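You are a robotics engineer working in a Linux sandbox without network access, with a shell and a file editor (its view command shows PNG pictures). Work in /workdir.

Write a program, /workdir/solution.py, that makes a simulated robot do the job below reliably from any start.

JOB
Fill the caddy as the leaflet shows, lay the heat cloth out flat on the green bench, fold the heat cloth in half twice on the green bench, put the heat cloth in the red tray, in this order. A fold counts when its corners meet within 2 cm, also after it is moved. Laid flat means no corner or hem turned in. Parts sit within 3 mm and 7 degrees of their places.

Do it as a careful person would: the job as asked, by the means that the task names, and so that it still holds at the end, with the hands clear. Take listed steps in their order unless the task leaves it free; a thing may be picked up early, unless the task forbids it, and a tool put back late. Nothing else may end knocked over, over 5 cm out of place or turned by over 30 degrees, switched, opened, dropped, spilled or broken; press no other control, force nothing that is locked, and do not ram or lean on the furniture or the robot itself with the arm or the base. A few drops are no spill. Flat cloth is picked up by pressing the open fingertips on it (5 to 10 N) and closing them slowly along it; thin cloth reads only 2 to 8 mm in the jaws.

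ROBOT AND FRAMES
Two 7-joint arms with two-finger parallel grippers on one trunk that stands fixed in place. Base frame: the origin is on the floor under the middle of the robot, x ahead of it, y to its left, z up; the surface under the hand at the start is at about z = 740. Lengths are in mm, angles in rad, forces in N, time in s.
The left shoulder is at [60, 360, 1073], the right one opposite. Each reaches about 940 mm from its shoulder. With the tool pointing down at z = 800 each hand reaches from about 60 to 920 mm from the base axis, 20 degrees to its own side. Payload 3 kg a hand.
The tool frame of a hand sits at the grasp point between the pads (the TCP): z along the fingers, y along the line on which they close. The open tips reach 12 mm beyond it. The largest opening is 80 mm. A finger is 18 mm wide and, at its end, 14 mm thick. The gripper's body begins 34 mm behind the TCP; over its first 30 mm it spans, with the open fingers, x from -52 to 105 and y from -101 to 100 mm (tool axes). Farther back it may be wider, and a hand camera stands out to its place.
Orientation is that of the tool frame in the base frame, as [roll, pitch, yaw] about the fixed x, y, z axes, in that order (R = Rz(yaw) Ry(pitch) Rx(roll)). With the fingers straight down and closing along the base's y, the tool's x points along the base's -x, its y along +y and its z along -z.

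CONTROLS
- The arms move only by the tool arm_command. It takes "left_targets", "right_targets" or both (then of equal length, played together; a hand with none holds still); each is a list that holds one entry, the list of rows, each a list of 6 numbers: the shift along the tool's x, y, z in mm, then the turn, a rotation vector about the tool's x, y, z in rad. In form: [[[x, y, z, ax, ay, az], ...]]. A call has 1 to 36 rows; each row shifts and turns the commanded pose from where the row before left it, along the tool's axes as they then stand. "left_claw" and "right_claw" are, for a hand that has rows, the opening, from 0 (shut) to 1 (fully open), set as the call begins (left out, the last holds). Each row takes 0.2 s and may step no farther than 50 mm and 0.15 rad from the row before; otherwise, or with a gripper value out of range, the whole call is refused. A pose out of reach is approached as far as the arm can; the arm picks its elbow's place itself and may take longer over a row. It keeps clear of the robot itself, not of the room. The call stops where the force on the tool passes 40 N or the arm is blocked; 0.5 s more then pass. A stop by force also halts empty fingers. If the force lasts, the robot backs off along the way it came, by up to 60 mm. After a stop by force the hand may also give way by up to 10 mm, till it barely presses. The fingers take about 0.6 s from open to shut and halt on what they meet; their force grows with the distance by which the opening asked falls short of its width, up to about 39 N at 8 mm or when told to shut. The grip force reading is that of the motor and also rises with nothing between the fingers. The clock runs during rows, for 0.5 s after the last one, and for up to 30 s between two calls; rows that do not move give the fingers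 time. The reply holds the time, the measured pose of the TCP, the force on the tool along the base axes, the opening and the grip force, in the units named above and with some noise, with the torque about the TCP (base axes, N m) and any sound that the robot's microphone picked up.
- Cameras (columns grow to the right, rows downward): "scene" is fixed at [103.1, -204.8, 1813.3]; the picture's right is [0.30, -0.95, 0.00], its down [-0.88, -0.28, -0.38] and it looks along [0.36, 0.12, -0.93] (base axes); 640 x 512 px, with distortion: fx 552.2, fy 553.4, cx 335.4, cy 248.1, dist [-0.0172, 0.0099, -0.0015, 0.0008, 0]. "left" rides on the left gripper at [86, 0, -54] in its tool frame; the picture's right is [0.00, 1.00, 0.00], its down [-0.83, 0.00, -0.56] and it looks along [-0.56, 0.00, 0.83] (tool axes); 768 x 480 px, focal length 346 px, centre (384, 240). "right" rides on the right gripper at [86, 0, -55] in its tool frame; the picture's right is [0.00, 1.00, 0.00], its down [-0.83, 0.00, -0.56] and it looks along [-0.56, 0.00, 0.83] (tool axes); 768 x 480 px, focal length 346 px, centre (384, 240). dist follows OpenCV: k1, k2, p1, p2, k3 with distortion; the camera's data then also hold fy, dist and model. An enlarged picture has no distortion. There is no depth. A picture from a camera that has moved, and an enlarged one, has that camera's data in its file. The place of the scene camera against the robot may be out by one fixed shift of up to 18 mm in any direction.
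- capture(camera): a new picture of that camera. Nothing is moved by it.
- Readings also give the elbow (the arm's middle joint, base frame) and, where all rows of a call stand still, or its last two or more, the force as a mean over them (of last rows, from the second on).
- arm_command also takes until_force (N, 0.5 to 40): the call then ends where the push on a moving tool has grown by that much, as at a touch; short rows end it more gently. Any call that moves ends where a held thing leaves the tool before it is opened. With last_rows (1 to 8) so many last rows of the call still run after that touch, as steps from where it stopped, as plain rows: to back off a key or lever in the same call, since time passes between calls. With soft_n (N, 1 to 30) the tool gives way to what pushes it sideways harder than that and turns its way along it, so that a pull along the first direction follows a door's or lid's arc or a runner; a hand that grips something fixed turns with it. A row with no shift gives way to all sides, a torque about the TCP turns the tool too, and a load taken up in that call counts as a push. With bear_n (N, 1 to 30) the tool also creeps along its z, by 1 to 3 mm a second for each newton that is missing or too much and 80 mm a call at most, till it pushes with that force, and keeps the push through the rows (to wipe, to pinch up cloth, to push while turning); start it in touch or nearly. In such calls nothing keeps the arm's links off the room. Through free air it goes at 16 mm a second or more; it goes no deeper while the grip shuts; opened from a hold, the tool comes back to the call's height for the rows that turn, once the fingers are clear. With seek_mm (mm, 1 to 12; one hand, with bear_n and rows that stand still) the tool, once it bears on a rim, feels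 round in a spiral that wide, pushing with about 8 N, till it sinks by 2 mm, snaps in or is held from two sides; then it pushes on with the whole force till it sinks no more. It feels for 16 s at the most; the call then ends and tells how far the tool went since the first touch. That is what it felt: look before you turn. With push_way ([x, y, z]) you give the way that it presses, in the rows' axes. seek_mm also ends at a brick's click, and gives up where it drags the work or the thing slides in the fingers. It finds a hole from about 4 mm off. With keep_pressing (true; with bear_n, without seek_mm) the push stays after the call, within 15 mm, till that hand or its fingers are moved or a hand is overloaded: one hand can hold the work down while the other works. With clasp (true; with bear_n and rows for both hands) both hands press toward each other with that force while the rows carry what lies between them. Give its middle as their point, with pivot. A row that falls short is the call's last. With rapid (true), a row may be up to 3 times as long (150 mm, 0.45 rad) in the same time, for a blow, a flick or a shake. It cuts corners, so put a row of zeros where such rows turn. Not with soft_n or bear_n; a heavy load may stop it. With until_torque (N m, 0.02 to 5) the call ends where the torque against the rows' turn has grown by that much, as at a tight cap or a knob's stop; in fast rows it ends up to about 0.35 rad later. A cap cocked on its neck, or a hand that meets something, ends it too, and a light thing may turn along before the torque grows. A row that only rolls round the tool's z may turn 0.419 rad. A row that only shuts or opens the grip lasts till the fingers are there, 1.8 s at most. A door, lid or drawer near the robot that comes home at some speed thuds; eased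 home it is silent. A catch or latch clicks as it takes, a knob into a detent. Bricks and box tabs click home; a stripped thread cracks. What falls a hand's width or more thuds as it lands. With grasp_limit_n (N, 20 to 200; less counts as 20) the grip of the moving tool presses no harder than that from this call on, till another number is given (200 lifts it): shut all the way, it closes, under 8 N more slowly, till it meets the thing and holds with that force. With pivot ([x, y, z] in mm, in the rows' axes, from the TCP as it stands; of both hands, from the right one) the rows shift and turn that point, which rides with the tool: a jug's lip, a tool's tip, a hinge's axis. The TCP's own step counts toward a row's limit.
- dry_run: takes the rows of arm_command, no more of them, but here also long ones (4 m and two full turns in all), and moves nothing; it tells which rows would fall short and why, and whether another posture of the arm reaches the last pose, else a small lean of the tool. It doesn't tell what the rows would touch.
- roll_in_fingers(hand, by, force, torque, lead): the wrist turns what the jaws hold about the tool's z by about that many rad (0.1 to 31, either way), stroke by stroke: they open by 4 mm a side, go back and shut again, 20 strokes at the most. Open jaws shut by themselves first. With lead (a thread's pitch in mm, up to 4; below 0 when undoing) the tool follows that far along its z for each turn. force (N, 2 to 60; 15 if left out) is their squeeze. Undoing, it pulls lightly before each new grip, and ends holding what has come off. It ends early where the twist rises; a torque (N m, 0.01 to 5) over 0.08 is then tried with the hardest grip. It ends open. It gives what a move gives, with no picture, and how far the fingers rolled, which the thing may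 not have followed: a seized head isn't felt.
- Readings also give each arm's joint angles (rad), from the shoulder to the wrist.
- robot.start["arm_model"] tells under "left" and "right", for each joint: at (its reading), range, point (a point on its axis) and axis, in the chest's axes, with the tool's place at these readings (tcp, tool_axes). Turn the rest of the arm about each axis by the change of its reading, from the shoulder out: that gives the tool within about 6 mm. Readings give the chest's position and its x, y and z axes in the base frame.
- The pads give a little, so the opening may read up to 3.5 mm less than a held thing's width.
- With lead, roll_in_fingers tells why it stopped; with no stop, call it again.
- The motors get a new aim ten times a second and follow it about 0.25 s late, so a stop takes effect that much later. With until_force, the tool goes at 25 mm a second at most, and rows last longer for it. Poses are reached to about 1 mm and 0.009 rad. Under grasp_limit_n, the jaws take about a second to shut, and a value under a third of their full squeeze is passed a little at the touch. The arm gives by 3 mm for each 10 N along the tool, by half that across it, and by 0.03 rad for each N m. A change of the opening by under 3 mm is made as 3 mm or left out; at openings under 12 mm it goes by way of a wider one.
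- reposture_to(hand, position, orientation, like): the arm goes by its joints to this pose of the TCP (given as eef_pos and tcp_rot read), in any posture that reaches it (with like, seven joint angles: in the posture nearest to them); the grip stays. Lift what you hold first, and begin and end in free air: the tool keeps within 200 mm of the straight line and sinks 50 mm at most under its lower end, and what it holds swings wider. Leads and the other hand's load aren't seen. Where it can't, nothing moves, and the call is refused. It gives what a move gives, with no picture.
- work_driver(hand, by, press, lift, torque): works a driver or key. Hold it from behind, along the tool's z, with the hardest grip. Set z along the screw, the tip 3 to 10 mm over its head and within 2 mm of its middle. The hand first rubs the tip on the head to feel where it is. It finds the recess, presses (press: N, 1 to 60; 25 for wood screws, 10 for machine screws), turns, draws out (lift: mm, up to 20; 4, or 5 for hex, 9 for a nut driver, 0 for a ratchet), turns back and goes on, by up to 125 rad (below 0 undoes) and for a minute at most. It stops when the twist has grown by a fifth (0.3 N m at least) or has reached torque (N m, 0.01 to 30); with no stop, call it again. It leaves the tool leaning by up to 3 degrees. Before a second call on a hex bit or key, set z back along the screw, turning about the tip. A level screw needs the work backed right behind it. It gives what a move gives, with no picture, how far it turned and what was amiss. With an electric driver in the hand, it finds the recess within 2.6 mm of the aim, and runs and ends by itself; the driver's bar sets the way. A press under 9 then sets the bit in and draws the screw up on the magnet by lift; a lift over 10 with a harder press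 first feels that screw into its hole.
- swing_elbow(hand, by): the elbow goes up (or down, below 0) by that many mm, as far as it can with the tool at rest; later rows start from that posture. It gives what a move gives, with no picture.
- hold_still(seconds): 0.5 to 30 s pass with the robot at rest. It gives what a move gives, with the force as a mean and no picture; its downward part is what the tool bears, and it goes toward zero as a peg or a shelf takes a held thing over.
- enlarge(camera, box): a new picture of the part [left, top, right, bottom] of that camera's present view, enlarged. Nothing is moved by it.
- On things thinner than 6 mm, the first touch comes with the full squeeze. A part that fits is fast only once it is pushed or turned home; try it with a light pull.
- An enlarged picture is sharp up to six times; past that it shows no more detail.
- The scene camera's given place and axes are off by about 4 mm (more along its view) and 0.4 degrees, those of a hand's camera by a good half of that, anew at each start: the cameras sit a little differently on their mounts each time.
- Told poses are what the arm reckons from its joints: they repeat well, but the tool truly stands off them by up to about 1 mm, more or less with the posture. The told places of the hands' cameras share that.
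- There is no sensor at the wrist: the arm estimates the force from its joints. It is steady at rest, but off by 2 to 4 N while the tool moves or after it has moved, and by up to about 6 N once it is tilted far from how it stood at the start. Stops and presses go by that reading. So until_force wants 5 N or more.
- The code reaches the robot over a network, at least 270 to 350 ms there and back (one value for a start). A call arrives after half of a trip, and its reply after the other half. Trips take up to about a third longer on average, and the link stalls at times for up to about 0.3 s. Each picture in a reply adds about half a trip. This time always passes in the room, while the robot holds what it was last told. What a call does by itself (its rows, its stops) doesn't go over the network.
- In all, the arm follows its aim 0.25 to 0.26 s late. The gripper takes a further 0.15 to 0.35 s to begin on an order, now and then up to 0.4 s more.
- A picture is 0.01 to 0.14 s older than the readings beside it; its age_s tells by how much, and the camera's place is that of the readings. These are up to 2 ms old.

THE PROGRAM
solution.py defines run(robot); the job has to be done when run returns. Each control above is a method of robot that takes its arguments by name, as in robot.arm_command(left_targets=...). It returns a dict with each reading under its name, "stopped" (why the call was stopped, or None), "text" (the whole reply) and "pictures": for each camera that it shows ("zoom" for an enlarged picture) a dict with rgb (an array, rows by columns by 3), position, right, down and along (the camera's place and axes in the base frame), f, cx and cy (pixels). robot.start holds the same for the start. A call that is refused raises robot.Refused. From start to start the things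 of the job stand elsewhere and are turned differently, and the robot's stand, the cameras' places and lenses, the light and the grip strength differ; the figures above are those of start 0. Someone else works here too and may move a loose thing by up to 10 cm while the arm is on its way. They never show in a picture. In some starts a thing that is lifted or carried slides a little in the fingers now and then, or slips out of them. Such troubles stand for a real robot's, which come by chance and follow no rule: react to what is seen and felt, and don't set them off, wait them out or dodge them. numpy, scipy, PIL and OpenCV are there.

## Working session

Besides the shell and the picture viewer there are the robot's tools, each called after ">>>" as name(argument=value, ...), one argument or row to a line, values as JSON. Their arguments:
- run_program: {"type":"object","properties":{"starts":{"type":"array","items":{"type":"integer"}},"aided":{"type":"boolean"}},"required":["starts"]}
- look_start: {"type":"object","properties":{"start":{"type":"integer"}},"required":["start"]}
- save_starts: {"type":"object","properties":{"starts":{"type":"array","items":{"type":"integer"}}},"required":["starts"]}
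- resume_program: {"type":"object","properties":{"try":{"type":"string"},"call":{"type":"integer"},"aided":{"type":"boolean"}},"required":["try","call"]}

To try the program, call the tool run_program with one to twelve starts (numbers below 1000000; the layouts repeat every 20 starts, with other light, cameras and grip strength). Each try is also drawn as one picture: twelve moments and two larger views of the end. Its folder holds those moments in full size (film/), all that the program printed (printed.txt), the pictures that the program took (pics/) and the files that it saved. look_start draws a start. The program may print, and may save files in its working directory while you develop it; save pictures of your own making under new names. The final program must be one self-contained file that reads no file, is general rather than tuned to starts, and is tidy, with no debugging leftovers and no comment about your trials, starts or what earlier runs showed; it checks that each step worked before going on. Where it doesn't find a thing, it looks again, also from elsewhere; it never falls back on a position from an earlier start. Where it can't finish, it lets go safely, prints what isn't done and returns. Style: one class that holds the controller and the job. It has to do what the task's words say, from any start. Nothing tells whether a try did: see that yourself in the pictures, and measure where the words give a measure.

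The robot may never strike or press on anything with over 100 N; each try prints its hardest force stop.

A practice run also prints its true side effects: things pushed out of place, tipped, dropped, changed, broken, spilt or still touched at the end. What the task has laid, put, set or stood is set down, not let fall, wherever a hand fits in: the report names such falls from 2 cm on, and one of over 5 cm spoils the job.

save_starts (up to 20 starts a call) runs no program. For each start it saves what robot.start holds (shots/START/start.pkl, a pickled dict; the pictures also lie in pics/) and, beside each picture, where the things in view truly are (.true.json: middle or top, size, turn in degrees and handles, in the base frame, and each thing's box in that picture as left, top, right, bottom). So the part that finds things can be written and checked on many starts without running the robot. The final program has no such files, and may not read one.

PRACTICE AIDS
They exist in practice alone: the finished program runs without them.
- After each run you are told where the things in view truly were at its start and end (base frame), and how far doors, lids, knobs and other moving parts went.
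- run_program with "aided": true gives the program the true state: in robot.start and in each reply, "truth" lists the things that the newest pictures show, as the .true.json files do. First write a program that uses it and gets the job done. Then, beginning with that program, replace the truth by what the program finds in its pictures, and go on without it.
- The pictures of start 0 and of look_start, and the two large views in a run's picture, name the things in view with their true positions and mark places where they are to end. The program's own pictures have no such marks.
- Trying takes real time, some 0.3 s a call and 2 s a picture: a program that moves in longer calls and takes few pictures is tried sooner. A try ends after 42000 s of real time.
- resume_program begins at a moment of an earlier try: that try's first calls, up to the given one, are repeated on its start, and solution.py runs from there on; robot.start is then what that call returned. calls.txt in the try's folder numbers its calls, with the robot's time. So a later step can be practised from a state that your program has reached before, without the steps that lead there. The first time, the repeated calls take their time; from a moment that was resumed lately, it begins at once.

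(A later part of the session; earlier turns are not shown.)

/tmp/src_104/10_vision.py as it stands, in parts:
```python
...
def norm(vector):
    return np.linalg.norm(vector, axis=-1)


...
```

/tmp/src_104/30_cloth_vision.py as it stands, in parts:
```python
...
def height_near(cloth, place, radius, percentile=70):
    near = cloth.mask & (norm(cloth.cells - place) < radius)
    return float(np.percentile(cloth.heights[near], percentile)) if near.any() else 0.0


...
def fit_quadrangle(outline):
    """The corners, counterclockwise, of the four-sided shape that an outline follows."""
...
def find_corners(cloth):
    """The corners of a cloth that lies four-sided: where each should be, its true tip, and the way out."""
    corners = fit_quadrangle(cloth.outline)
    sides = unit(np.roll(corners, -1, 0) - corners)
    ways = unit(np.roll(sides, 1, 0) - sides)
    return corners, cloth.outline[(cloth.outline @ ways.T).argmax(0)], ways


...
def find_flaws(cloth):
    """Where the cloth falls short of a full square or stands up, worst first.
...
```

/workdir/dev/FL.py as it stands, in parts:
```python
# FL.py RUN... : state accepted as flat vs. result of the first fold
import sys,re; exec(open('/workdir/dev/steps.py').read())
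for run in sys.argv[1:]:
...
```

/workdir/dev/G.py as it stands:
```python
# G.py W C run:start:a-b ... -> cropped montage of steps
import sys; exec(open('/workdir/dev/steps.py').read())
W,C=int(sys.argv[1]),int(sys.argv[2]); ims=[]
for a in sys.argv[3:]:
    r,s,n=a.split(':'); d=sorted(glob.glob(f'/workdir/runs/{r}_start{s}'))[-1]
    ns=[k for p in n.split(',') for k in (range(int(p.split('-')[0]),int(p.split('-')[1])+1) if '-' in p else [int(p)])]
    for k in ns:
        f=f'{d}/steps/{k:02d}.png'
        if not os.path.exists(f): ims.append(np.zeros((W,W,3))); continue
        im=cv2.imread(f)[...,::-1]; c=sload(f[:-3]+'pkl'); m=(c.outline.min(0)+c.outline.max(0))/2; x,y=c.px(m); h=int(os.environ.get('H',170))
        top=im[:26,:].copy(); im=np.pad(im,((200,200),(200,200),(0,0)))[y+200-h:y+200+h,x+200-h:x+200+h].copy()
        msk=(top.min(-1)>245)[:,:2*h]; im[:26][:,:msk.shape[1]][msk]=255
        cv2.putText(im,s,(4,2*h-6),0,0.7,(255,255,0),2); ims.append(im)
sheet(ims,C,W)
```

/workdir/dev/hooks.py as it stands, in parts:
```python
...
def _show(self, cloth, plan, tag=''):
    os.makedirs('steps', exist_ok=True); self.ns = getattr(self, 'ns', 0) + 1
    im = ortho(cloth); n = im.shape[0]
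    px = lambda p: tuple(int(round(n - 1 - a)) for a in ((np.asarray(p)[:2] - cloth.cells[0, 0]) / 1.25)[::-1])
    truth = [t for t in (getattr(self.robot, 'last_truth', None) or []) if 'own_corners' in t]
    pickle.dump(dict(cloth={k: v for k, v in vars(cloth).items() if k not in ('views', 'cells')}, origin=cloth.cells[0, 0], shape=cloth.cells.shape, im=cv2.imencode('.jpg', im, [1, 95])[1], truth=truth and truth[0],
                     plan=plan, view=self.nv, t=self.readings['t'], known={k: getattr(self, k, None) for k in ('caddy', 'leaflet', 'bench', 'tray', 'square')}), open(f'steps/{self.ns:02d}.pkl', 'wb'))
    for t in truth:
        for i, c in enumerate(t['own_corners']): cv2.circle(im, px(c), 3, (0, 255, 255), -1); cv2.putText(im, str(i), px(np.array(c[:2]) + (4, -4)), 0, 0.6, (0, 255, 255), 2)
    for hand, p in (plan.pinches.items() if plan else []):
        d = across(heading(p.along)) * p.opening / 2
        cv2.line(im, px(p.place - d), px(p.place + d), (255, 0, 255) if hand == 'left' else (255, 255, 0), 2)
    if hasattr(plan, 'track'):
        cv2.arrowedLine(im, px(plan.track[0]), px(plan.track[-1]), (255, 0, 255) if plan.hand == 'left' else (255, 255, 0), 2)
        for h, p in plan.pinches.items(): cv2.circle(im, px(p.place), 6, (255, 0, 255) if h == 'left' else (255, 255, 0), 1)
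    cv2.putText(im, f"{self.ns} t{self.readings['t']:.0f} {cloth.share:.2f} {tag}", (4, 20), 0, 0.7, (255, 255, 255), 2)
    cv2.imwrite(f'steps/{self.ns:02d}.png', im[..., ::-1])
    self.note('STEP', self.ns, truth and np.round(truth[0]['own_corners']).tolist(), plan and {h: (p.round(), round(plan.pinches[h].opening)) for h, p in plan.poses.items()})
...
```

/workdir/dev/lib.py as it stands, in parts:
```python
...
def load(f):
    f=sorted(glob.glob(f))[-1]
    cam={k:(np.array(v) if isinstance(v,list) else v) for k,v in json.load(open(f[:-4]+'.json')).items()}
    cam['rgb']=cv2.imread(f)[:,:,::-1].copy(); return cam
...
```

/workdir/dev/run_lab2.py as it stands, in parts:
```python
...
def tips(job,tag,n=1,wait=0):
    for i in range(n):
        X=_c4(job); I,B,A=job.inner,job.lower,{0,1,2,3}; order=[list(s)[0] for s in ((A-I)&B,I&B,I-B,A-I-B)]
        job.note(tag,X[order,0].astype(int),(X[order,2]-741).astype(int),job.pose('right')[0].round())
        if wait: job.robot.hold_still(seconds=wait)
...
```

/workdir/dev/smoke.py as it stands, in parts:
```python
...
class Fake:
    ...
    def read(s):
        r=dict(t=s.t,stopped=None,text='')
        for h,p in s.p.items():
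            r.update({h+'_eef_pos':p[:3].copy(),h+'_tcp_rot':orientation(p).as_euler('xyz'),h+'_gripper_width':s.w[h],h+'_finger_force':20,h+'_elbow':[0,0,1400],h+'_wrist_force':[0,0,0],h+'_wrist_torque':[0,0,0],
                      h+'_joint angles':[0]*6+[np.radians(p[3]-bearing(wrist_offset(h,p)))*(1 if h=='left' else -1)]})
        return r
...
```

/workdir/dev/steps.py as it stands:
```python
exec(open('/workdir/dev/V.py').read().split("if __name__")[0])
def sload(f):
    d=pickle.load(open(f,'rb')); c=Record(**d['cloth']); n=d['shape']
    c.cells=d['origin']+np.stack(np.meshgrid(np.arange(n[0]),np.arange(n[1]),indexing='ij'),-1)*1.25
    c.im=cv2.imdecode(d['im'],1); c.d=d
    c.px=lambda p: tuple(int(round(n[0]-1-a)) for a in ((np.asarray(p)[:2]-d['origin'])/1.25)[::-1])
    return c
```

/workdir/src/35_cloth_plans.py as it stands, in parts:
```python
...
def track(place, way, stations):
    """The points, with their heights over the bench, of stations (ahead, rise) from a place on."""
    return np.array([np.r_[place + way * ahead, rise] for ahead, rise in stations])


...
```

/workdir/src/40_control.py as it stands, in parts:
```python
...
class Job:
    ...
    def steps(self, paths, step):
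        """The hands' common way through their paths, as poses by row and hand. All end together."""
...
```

```bash
cd /workdir && H=190 python dev/G.py 390 4 104:157:7 104:167:7 104:166:3 107:177:9 107:184:5 113:187:6 113:192:6 113:200:5 104:156:2 107:183:6 113:185:5 113:189:3
```

```text
(no output)
```

View /workdir/v/m.png

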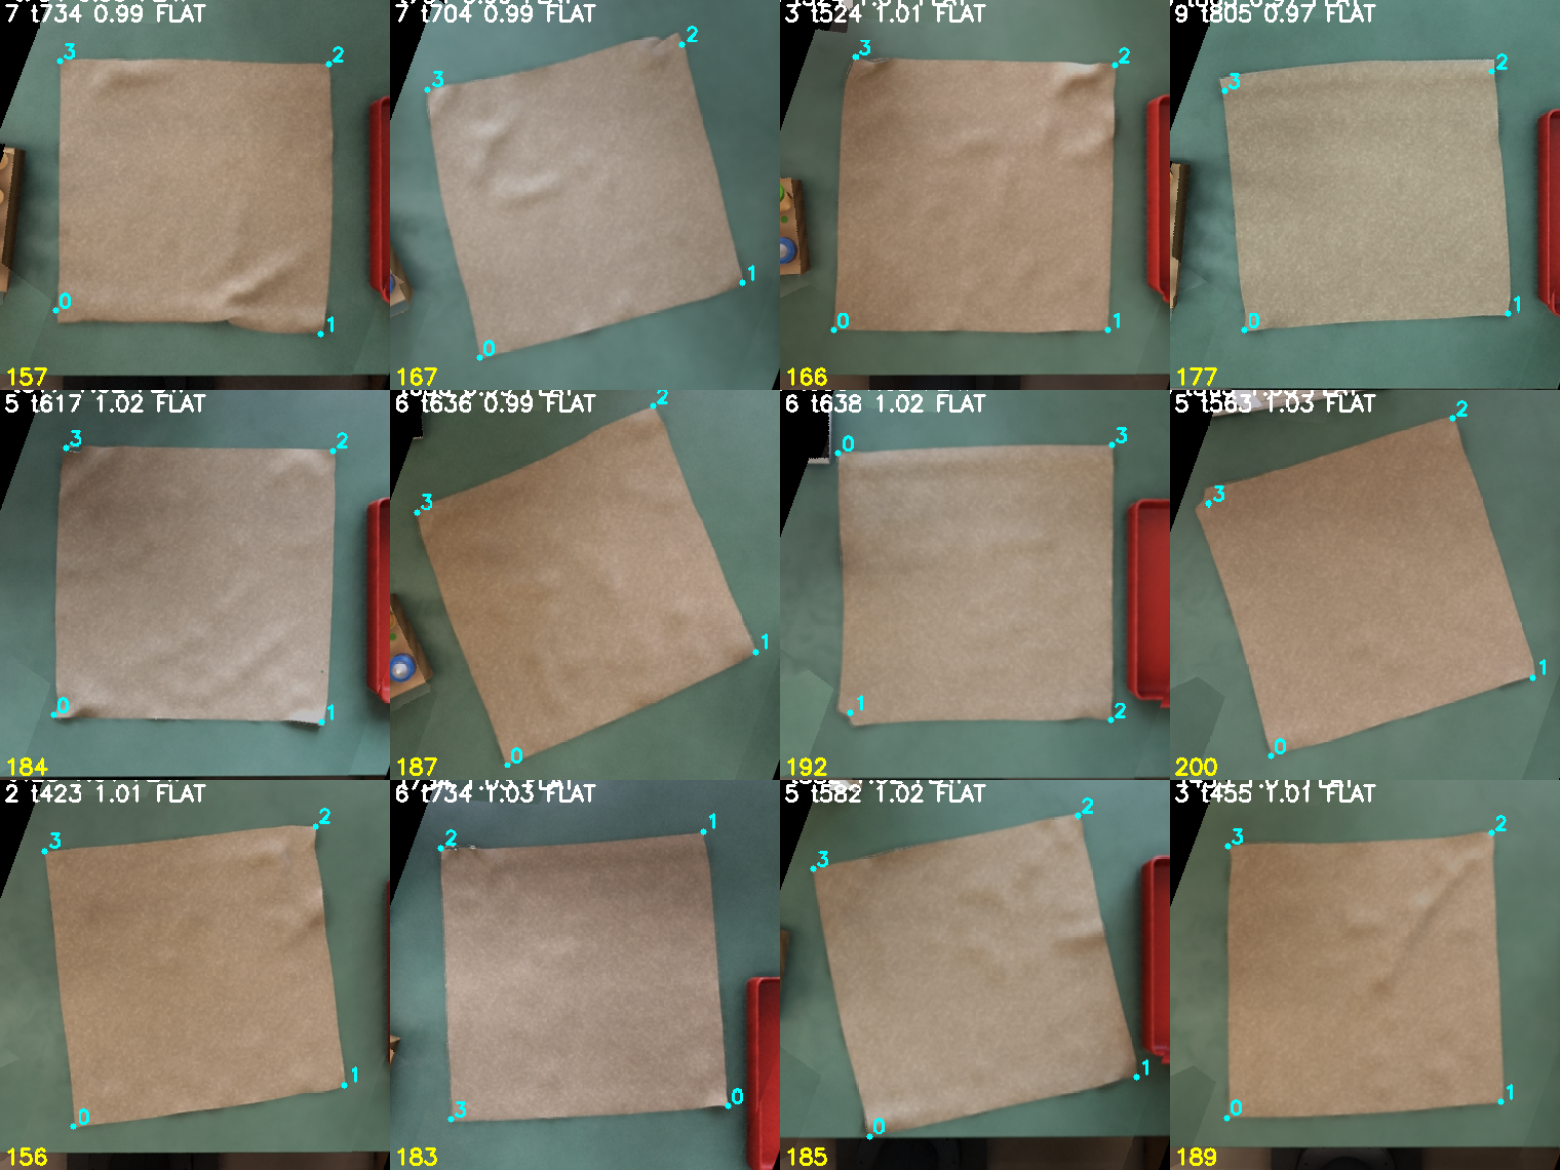

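```bash
cd /workdir; python dev/P2.py 113 2>/dev/null | cut -c1-260
```

```text
185 1 r co [1 0 2] outer [-4 -3] inner [28 10] h [3 2] dz 1.3 (755.0, 3.0, 14.1) 
185 1 l he [-109    0   -2] outer [-3 -3] inner [33 30] h [17 14] dz 1.3 (754.3, 10.0, 40.3) 
185 2 l co [-86   0   2] outer [-3 -3] inner [26  8] h [2 2] dz 1.3 (754.4, 2.4, 39.3) 
185 2 r co [101   0  -2] outer [-4 -4] inner [27  9] h [0 2] dz 1.3 (755.9, 2.4, 40.9) 
185 8 l co [-90   0   2] outer [-3 -3] inner [25  8] h [4 4] dz 1.3 (754.7, 2.4, 35.5) 
185 8 r he [99  0 -2] outer [-4 -3] inner [33 33] h [ 2 10] dz 1.3 (755.6, 2.4, 40.2) 
185 9 l co [-175    8    2] outer [-3 -3] inner [27  9] h [3 3] dz 1.2 (754.3, 2.4, 35.7) 
185 9 r co [ 8  0 -2] outer [-3 -3] inner [25  7] h [ 5 12] dz 1.3 (756.0, 2.4, 41.0) 
187 1 r co [5 0 2] outer [-3 -3] inner [26  8] h [3 4] dz 1.3 (754.5, 2.3, 31.1) 
187 1 l co [-97   0  -2] outer [-3 -3] inner [33 20] h [63 41] dz 1.3 (755.8, 2.3, 32.6) 
188 1 r co [24  0  2] outer [-3 -3] inner [23  6] h [7 3] dz 1.3 (754.4, 2.4, 32.9) 
188 1 l co [-63  -8  -2] outer [-4 -5] inner [19 29] h [ 8 11] dz 1.2 (757.0, 6.4, 25.7) 
188 2 l co [-95   0   2] outer [-4 -3] inner [24  6] h [2 4] dz 1.3 (755.6, 1.8, 9.9) 
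188 2 r co [91  0 -2] outer [-3 -4] inner [26  8] h [0 4] dz 1.3 (755.6, 2.4, 32.9) 
188 8 l co [-190    0    2] outer [-3 -3] inner [29 11] h [5 6] dz 1.3 (754.5, 2.4, 27.7) 
188 8 r co [-4  0 -2] outer [-4 -3] inner [25  7] h [5 8] dz 1.3 (758.1, 2.8, 33.4) 
188 9 l he [-88   0   2] outer [-4 -3] inner [32 27] h [4 4] dz 1.3 (754.4, 11.2, 33.0) 
188 9 r co [95  0 -2] outer [-4 -5] inner [23  5] h [3 5] dz 1.3 (759.2, 4.8, 21.2) 
188 10 l co [-95   0   2] outer [-4 -5] inner [24  6] h [5 5] dz 1.3 (755.7, 2.4, 33.2) 
188 10 r co [94  0 -2] outer [-3 -3] inner [22  4] h [4 5] dz 1.3 (756.7, 2.4, 33.3) 
189 1 r co [24  0  2] outer [-4 -3] inner [27  9] h [2 5] dz 1.3 (755.2, 2.7, 23.7) 
189 1 l co [-88   0  -2] outer [-3 -4] inner [21  4] h [12  7] dz 1.3 (754.8, 2.0, 24.1) 
190 1 r co [12  0  2] outer [-3 -3] inner [24  7] h [6 4] dz 1.3 (754.4, 2.5, 30.1) 
190 1 l he [-101    0   -2] outer [-3 -3] inner [33 33] h [ 4 22] dz 1.3 (753.6, 2.5, 36.0) 
190 2 l co [-119    0    2] outer [-3 -3] inner [23  6] h [1 4] dz 1.3 (755.8, 1.3, 30.0) 
190 2 r co [81  0 -2] outer [-3 -4] inner [26  8] h [2 4] dz 1.3 (755.6, 2.5, 31.5) 
190 9 l he [-123    0    2] outer [-3 -3] inner [34 34] h [6 6] dz 1.3 (759.3, 8.2, 9.5) 
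190 10 r co [13  0  2] outer [-3 -3] inner [ 8 -2] h [14 15] dz 1.3 (754.1, 0.0, 28.0) MISS
190 10 l he [-40   0  -2] outer [-4 -3] inner [30 33] h [11 13] dz 1.3 (754.9, 3.6, 10.7) 
190 11 l co [-88   0   2] outer [-3 -4] inner [17  0] h [22 23] dz 1.3 (755.2, 2.3, 35.6) 
190 11 r co [106   0  -2] outer [-3 -4] inner [25  7] h [17 15] dz 1.3 (756.6, 7.4, 31.0) 
191 1 r co [25  0  2] outer [-3 -3] inner [26  8] h [1 7] dz 1.3 (754.1, 3.4, 9.2) 
191 1 l he [-77   0  -2] outer [-3 -3] inner [34 31] h [ 2 12] dz 1.3 (753.6, 2.8, 8.3) 
191 2 l co [-97  16   2] outer [-4 -3] inner [23  6] h [3 3] dz 1.2 (758.1, 2.0, 43.1) 
191 2 r co [90  0 -2] outer [-3 -4] inner [26  8] h [2 7] dz 1.3 (760.5, 1.5, 43.0) 
192 1 l co [-82   0   2] outer [-3 -5] inner [30 12] h [42 39] dz 1.3 (755.6, 11.7, 22.6) 
192 1 r co [79  0 -2] outer [-3 -3] inner [27 10] h [7 6] dz 1.3 (755.0, 2.7, 20.9) 
192 2 r co [134   0   2] outer [-3 -4] inner [28 10] h [2 5] dz 1.3 (754.3, 2.7, 25.3) 
192 2 l co [-83   0  -2] outer [-4 -4] inner [23  5] h [6 5] dz 1.3 (754.8, 3.3, 8.4) 
192 12 r co [-25  -8   2] outer [-3 -3] inner [10 28] h [11 12] dz 1.2 (763.8, 3.6, 24.7) 
192 12 l co [-116    0   -2] outer [-3 -3] inner [26  8] h [10  9] dz 1.3 (759.8, 4.5, 24.2) 
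193 1 r co [15 -8  2] outer [-3 -3] inner [ 6 24] h [2 3] dz 1.2 (755.6, 2.9, 19.8) 
193 1 l co [-50   0  -2] outer [-4 -3] inner [27  9] h [3 3] dz 1.3 (754.6, 2.6, 19.2) 
193 2 r co [56  0  2] outer [-3 -3] inner [26  8] h [-3  7] dz 1.3 (754.6, 2.6, 19.6) 
193 2 l he [-93  32  -2] outer [-4 -3] inner [34 29] h [15 14] dz 1.1 (758.2, 6.0, 2.1) 
193 3 l he [-74  16   2] outer [-3 -3] inner [33 34] h [4 3] dz 1.2 (756.7, 2.4, 19.8) 
193 3 r co [-43   0   2] outer [-4 -3] inner [-4 12] h [17 27] dz 1.3 (754.8, 4.6, 4.0) 
193 4 l co [-198    0    2] outer [-4 -3] inner [30 12] h [7 7] dz 1.3 (754.0, 2.4, 16.1) 
193 4 r co [13  0 -2] outer [-3 -4] inner [19  3] h [6 9] dz 1.3 (756.5, 2.6, 20.5) 
194 1 r co [12 -8  2] outer [-3 -3] inner [ 8 26] h [3 3] dz 1.2 (757.2, 3.2, 10.0) 
194 1 l he [-85   0  -2] outer [-4 -3] inner [33 33] h [2 3] dz 1.3 (754.5, 2.5, 29.0) 
194 2 l co [-101    0    2] outer [-3 -3] inner [24  6] h [4 5] dz 1.3 (755.7, 2.0, 27.3) 
194 2 r co [90  0 -2] outer [-3 -4] inner [27  9] h [3 6] dz 1.3 (755.5, 2.5, 26.8) 
195 1 r co [14  0  2] outer [-3 -3] inner [24  6] h [2 3] dz 1.3 (756.4, 1.8, 38.4) 
195 1 l co [-85   0  -2] outer [-3 -3] inner [29 12] h [3 2] dz 1.3 (754.9, 2.3, 35.7) 
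195 6 l co [-95   0   2] outer [-3 -3] inner [25  7] h [4 3] dz 1.3 (754.8, 1.8, 25.8) 
195 6 r co [93  0 -2] outer [-3 -4] inner [29 11] h [2 1] dz 1.3 (756.2, 2.6, 31.6) 
195 13 l he [-117    0    2] outer [-3 -3] inner [33 34] h [7 8] dz 1.3 (760.1, 5.2, 25.6) 
200 1 r co [20  0  2] outer [-3 -3] inner [24  6] h [2 8] dz 1.3 (755.0, 2.4, 27.3) 
200 1 l he [-92   0  -2] outer [-3 -4] inner [34 34] h [2 4] dz 1.3 (753.9, 9.4, 26.3) 
200 2 l co [-75   0   2] outer [-3 -3] inner [24  6] h [2 3] dz 1.3 (754.6, 2.4, 27.2) 
200 2 r co [109   0  -2] outer [-3 -4] inner [25  7] h [2 5] dz 1.3 (756.0, 1.8, 26.7) 
200 11 r co [57  0  2] outer [-3 -4] inner [29 11] h [10 12] dz 1.3 (758.4, 4.0, 24.0) 
200 11 l he [-39  -8  -2] outer [-3 -3] inner [33 34] h [10  8] dz 1.2 (757.8, 12.6, 25.1) 
200 12 l he [-137    0    2] outer [-3 -3] inner [34 34] h [ 4 21] dz 1.3 (754.6, 2.6, 21.2) 
200 12 r he [137   0  -2] outer [-3 -4] inner [34 33] h [13  4] dz 1.3 (755.3, 2.8, 21.9) 
200 13 r co [112   0   2] outer [-3 -3] inner [24  7] h [11 17] dz 1.3 (756.4, 2.8, 26.6) 
200 13 l co [-91   0  -2] outer [-3 -3] inner [32 15] h [5 4] dz 1.3 (754.5, 2.4, 27.1) 
```

```bash
cd /workdir && H=190 python dev/G.py 250 7 113:192:1-7 113:193:1-7 113:193:8-14 113:195:1-7 113:188:8-14 113:200:1-5 113:187:2-3
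```

```text
(no output)
```

View /workdir/v/m.png

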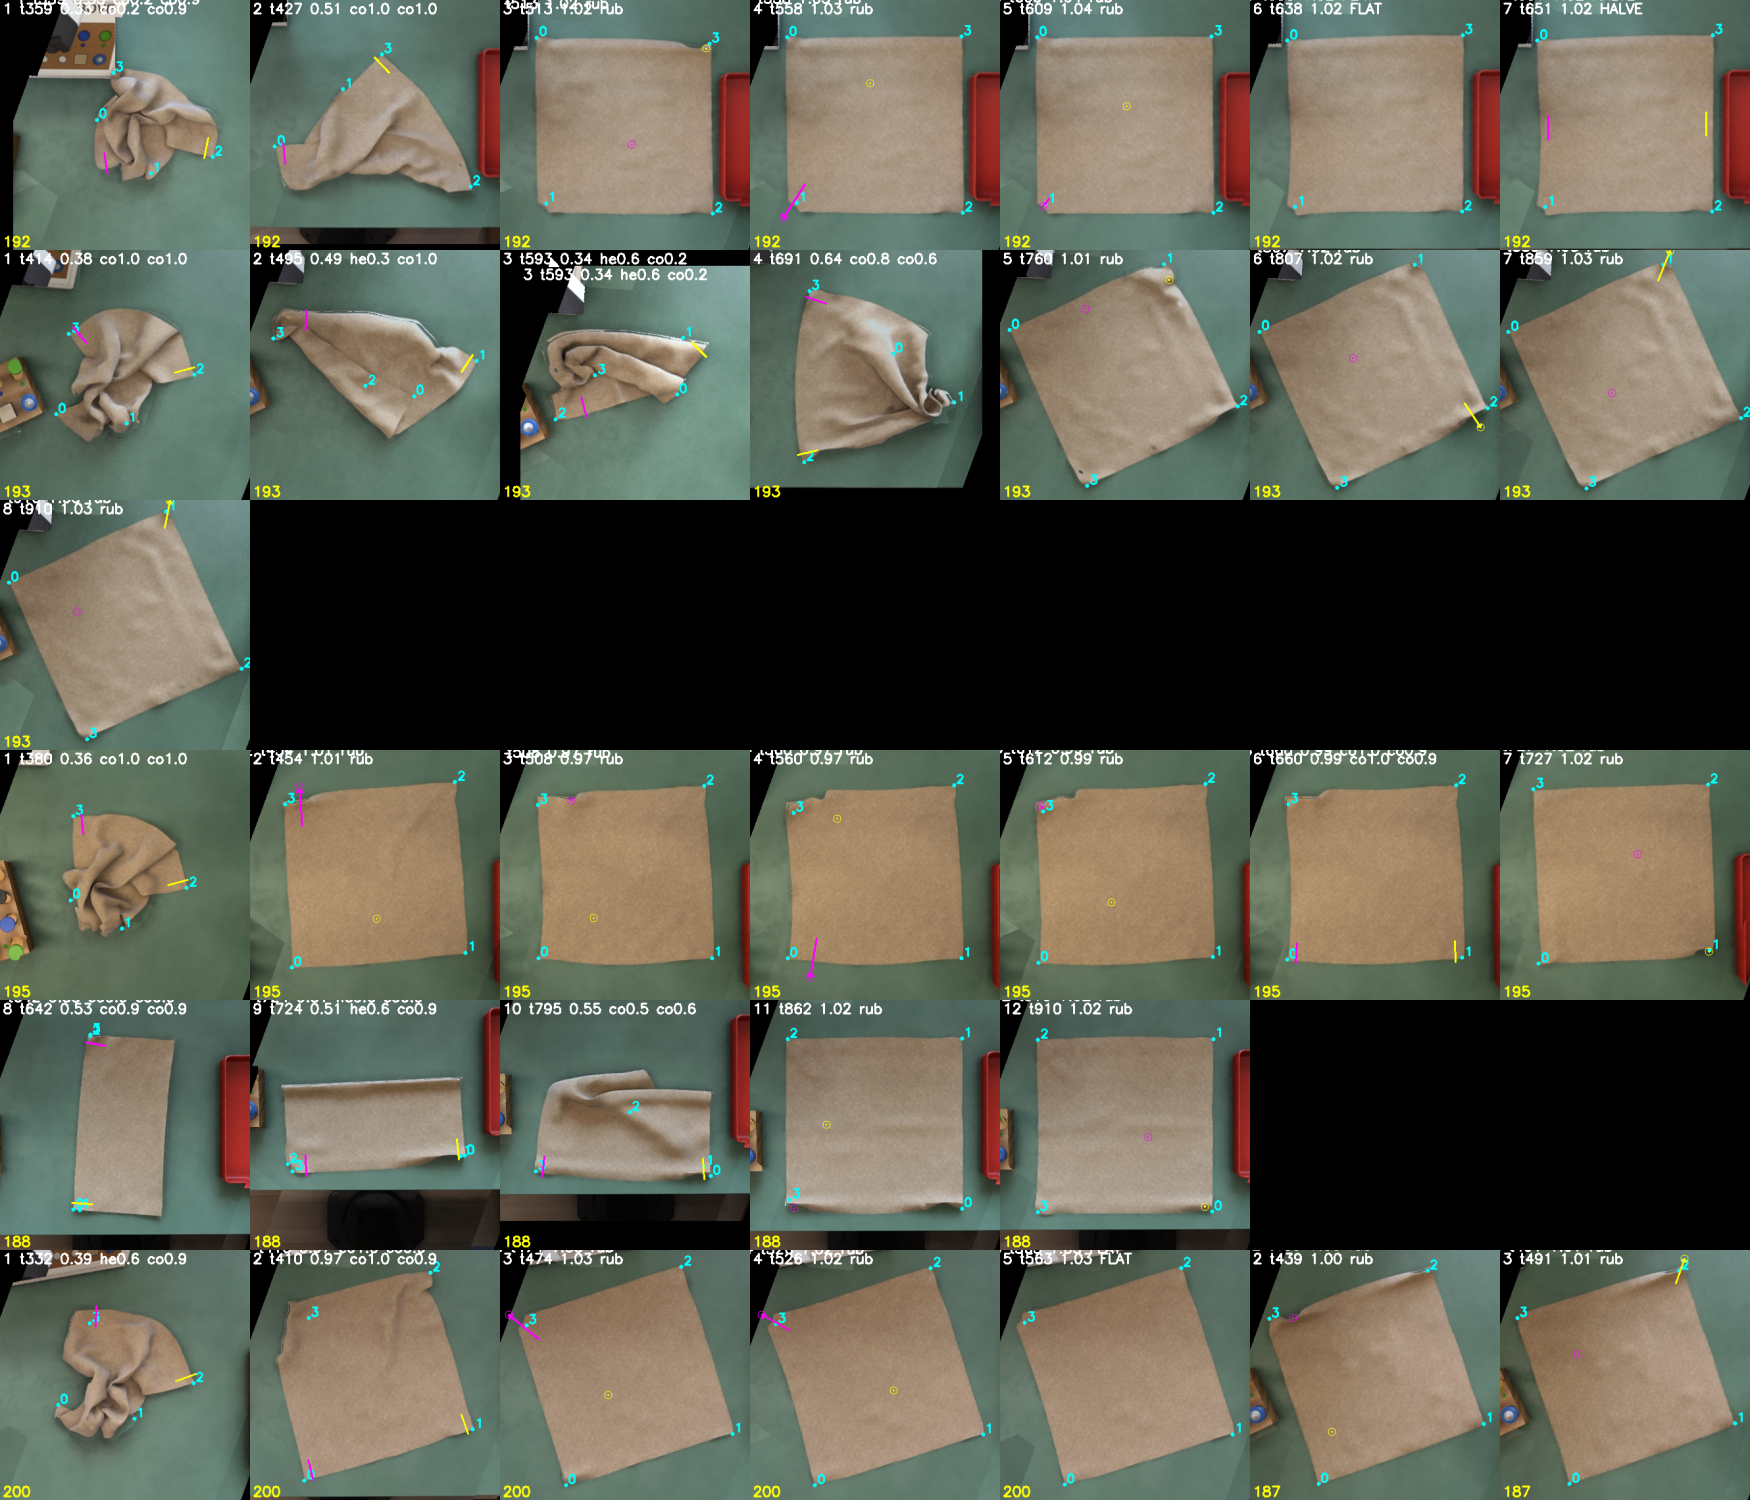

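```bash
cd /workdir && cat > dev/EAR.py <<'E'
import sys,re; exec(open('/workdir/dev/steps.py').read())
rows=[]
for run in sys.argv[1:]:
  for f in sorted(glob.glob(f'/workdir/runs/{run}_start*/steps/*.pkl')):
    c=sload(f)
    if c.share<0.93 or not c.d['truth']: continue
    T=np.array(c.d['truth']['own_corners']); Q,tips,ways=find_corners(c); S=norm(np.roll(Q,-1,0)-Q)
    for i in range(4):
        k=norm(T[:,:2]-Q[i]).argmin(); adj=[norm(T[k,:2]-T[(k+j)%4,:2]) for j in (1,-1)]
        inside=-cv2.pointPolygonTest(np.float32(c.outline),tuple(map(float,T[k,:2])),True)
        near=norm(c.outline-Q[i]).min()
        rows.append((f[14:].replace('_start',':').replace('/steps/',':')[:-4],k,norm(T[k,:2]-Q[i]),-inside,T[k,2]-741,near,(Q[i]-tips[i])@ways[i],height_near(c,tips[i]-ways[i]*6,6,50),height_near(c,tips[i]-ways[i]*8,20),min(adj),min(S[i],S[i-1])))
pickle.dump(rows,open('/tmp/ear.pkl','wb')); A=np.array([r[2:] for r in rows]); print(len(A))
print('rows: measured gap corner->outline; cols: true corner off by <5,<8,<11,<14,<18,<25,more')
for a,b in zip((0,2,4,5,6,7,8,9,11,14),(2,4,5,6,7,8,9,11,14,99)):
    m=(A[:,3]>=a)&(A[:,3]<b); print(a,b,np.histogram(A[m,0],(0,5,8,11,14,18,25,999))[0])
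print('rows: measured height; cols: true z <2,<5,<8,<12,more')
for a,b in zip((-9,3,5,7,9,11,14),(3,5,7,9,11,14,99)):
    m=(A[:,5]>=a)&(A[:,5]<b)&(A[:,3]<9); print(a,b,np.histogram(A[m,2],(-9,2,5,8,12,999))[0])
print('rows: fitted side; cols: true side <305,<312,<318,<324,more (corners with gap<7)')
for a,b in zip((0,312,318,321,324,327,330),(312,318,321,324,327,330,999)):
    m=(A[:,8]>=a)&(A[:,8]<b)&(A[:,3]<7); print(a,b,np.histogram(A[m,7],(0,305,312,318,324,999))[0])
E
python dev/EAR.py 097 104 107 113
```

```text
860
rows: measured gap corner->outline; cols: true corner off by <5,<8,<11,<14,<18,<25,more
0 2 [142  19   9   4   5   0   1]
2 4 [191  35   3   4   7   4   0]
4 5 [65 41  3  0  0  1  0]
5 6 [28 48  3  1  3  4  0]
6 7 [ 8 24 19  3  2  1  0]
7 8 [ 2 12  8  6  1  9  0]
8 9 [ 0  1 10  9  2  3  0]
9 11 [ 0  1  4 13  6  6  0]
11 14 [ 0  0  1  7  5 10  7]
14 99 [ 0  0  0  1  3  8 47]
rows: measured height; cols: true z <2,<5,<8,<12,more
-9 3 [33  5  0  0  0]
3 5 [277   9  11   0   0]
5 7 [156  31  22   3   0]
7 9 [38 23 22 13  0]
9 11 [ 7  7 19 12  0]
11 14 [11  1  0  3  7]
14 99 [17  2  0  1 11]
rows: fitted side; cols: true side <305,<312,<318,<324,more (corners with gap<7)
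0 312 [27  2  0  0  2]
312 318 [44  0  6  2  0]
318 321 [6 7 7 4 2]
321 324 [21  2 15  8  2]
324 327 [15  2 20 12 13]
327 330 [12  6 14 23 88]
330 999 [ 12  11  29  29 235]
```

```bash
cd /workdir && cat > dev/EAR2.py <<'E'
import sys,re; exec(open('/workdir/dev/steps.py').read())
rows=[]
for run in sys.argv[1:]:
  for f in sorted(glob.glob(f'/workdir/runs/{run}_start*/steps/*.pkl')):
    c=sload(f)
    if c.share<0.93 or not c.d['truth'] or (c.d['plan'] is not None and hasattr(c.d['plan'],'turn')): continue
    T=np.array(c.d['truth']['own_corners']); Q,tips,ways=find_corners(c); S=norm(np.roll(Q,-1,0)-Q); tree=KDTree(c.outline)
    off=max(norm(T[:,:2]-q).min() for q in Q); ts=norm(T-np.roll(T,1,0)).min(); tz=T[:,2].max()-741
    ins=max(cv2.pointPolygonTest(np.float32(c.outline),tuple(map(float,t[:2])),True) for t in T)
    g=tree.query(Q)[0].max(); h=max(height_near(c,t-w*6,6,50) for t,w in zip(tips,ways))
    hem=np.vstack([np.linspace(a,b,40)[3:-3] for a,b in zip(Q,np.roll(Q,-1,0))]); d=tree.query(hem)[0].max()
    ts2=norm(tips-np.roll(tips,1,0)).min()
    rows.append((f[14:].replace('_start',':').replace('/steps/',':')[:-4],off,ts,tz,ins,g,S.min(),d,h,ts2,c.share,len(find_flaws(c))))
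pickle.dump(rows,open('/tmp/ear2.pkl','wb'))
E
python dev/EAR2.py 097 104 107 113; cat > /tmp/e.py <<'E'
import pickle,numpy as np
R=pickle.load(open('/tmp/ear2.pkl','rb')); A=np.array([r[1:] for r in R]); off,ts,tz,ins,g,S,d,h,ts2,share,nf=A.T
good=(off<12)&(ts>313)&(tz<10); bad=(off>14)|(ts<308)|(tz>13)
print(len(A),good.sum(),bad.sum())
for name,ok in (('now',nf==0),('a',(g<7)&(S>322)&(d<7)&(h<10)),('b',(g<7.5)&(S>320)&(d<8)&(h<11)),('c',(g<7)&(ts2>318)&(d<7)&(h<11)),('d',(g<8)&(ts2>317)&(S>321)&(d<8)&(h<11))):
    print(name,ok.sum(),'good',(ok&good).sum(),'bad',(ok&bad).sum(),[R[i][0] for i in np.flatnonzero(ok&bad)])
ok=(g<7.5)&(S>320)&(d<8)&(h<11)
for i in np.flatnonzero((ok&~good)|(good&~ok)): print(R[i][0],'ok' if ok[i] else '--',A[i,:4].round().astype(int),A[i,4:9].round(1))
E
python /tmp/e.py
```

```text
184 46 121
now 28 good 24 bad 2 ['104:167:07', '113:192:06']
a 32 good 26 bad 1 ['113:192:06']
b 42 good 34 bad 3 ['097:147:08', '097:147:09', '113:192:06']
c 33 good 28 bad 1 ['104:157:06']
d 37 good 33 bad 0 []
097:147:08 ok [ 19 308   6  11] [  7.4 324.3   6.4   7.  310.6]
097:147:09 ok [ 19 308   6  11] [  7.2 325.1   6.5   6.  309.1]
104:153:07 -- [  4 316   9   3] [  1.8 321.5   2.9  15.  317.6]
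104:157:03 -- [  9 314   4   2] [  5.8 318.1   2.6  15.  314.7]
104:157:04 -- [ 10 315   4   1] [  7.  313.8   8.3  14.  322.7]
104:157:05 -- [ 10 315   4  -1] [  7.1 314.6   7.6  15.  320.5]
104:165:04 -- [ 11 323   0   1] [  9.4 328.9   2.5  11.  320. ]
107:176:04 ok [  7 326  10   5] [  5.7 327.7   3.6   9.  326.9]
107:176:05 ok [  7 326  10   4] [  5.7 327.9   3.5   9.  326.3]
107:176:06 ok [  7 329  10   4] [  5.4 326.4   4.6   8.  328.4]
107:176:07 ok [  7 329  10   4] [  5.4 326.4   4.6   8.  328.4]
107:180:04 -- [ 11 320   5   1] [  9.  326.5   3.7  10.  314.9]
107:181:06 -- [  5 329   3   0] [  5.6 328.2   8.2   8.  326.4]
107:181:07 -- [  5 329   3   0] [  5.6 328.2   8.2   8.  326.4]
107:183:03 -- [  9 313   7   3] [  7.1 323.3   3.4  15.  316.7]
113:185:04 -- [ 11 323   2  -1] [ 10.6 325.4   5.7   4.  319.8]
113:187:06 ok [  8 315  10   1] [  5.3 323.6   5.3   6.  314.4]
113:190:04 -- [  9 323   8   0] [  8.2 333.6   2.3   9.  322.5]
113:192:06 ok [ 15 316   0   8] [  6.8 328.    5.8   7.  315.5]
113:194:03 -- [ 11 318   5   2] [  9.  328.    2.5   8.  315.5]
```

```bash
cd /workdir && cat > dev/TR.py <<'E'
import sys,re,collections; exec(open('/workdir/dev/steps.py').read())
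def state(c):
    T=np.array(c.d['truth']['own_corners']); Q=fit_quadrangle(c.outline); out=[]
    for t in T:
        off=norm(Q-t[:2]).min(); z=t[2]-741
        out.append('ok' if off<12 and z<10 else 'curl' if z>=8 else ('under' if z<=1 else 'over')+('S' if off<30 else 'L'))
    return T,out
tab=collections.defaultdict(collections.Counter)
for run in sys.argv[1:]:
  for d in sorted(glob.glob(f'/workdir/runs/{run}_start*')):
    L=open(d+'/log.txt').read(); cs=[sload(f) for f in sorted(glob.glob(d+'/steps/*.pkl'))]
    for n,(a,b) in enumerate(zip(cs,cs[1:])):
        p=a.d['plan']
        if p is None or not a.d['truth'] or not b.d['truth'] or b.share<0.85 or hasattr(p,'paths'): continue
        (T,sa),(T2,sb)=state(a),state(b)
        ar=lambda T: np.sign(cv2.contourArea(np.float32(T[:,:2]),oriented=True))
        for k in range(4):
            if hasattr(p,'track'):
                if norm(p.track[-1,:2]-T[k,:2])<60: tab['rub',sa[k]][sb[k]]+=1
            elif norm(T-T2).max()>3:
                held=min(norm(q.place-T[k,:2]) for q in p.pinches.values())<45
                if a.share<0.85: tab['first','held' if held else 'free'][sb[k]]+=1
                else: tab['flip' if ar(T)!=ar(T2) else 'relay','held' if held else 'free',sa[k]][sb[k]]+=1
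for k in sorted(tab): print(k,dict(tab[k].most_common()))
E
python dev/TR.py 097 104 107 113
```

```text
('first', 'free') {'ok': 78, 'underL': 14, 'underS': 4, 'overL': 3, 'curl': 2}
('first', 'held') {'ok': 43, 'underS': 19, 'underL': 12, 'curl': 7, 'overL': 1, 'overS': 1}
('flip', 'free', 'ok') {'ok': 2}
('flip', 'free', 'underL') {'curl': 1}
('flip', 'free', 'underS') {'curl': 1}
('flip', 'held', 'ok') {'curl': 3, 'underS': 1}
('relay', 'free', 'curl') {'ok': 4, 'curl': 2}
('relay', 'free', 'ok') {'ok': 51, 'overS': 1}
('relay', 'free', 'overL') {'ok': 3}
('relay', 'free', 'overS') {'ok': 2}
('relay', 'free', 'underL') {'ok': 14, 'underS': 3, 'underL': 2, 'curl': 2}
('relay', 'free', 'underS') {'underS': 4, 'ok': 3, 'curl': 1}
('relay', 'held', 'ok') {'ok': 32, 'underS': 13, 'curl': 1, 'overS': 1}
('relay', 'held', 'underL') {'ok': 2, 'overL': 1}
('relay', 'held', 'underS') {'ok': 4, 'curl': 2}
('rub', 'curl') {'curl': 11, 'ok': 7, 'overS': 1}
('rub', 'ok') {'ok': 30, 'underS': 1}
('rub', 'overS') {'ok': 2}
('rub', 'underL') {'underL': 6}
('rub', 'underS') {'underS': 22, 'ok': 10}
```

```bash
cd /workdir && sed -i "s/                else: tab\['flip'/                else:\n                    if sa[k]=='underS' and ar(T)==ar(T2): print(d[14:].replace('_start',':')+f':{n+1},{n+2}',k,held,sb[k],end=' | ')\n                    tab['flip'/" dev/TR.py && python dev/TR.py 097 104 107 113 | head -1 | cut -c1-900
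```

```text
097:142:2,3 0 True ok | 097:143:2,3 2 True curl | 097:146:2,3 2 False underS | 097:147:3,4 2 False ok | 097:147:3,4 3 False curl | 097:148:3,4 0 True ok | 104:158:6,7 1 True curl | 107:177:2,3 2 False underS | 107:177:10,11 2 False underS | 107:177:10,11 3 False underS | 113:190:2,3 2 False ok | 113:194:2,3 0 True ok | 113:195:6,7 0 True ok | 113:195:6,7 3 False ok | ('first', 'free') {'ok': 78, 'underL': 14, 'underS': 4, 'overL': 3, 'curl': 2}
```

```bash
cd /workdir && H=190 python dev/G.py 280 6 097:142:2,3 097:143:2,3 097:148:3,4 104:158:6,7 113:194:2,3 097:146:2,3
```

```text
(no output)
```

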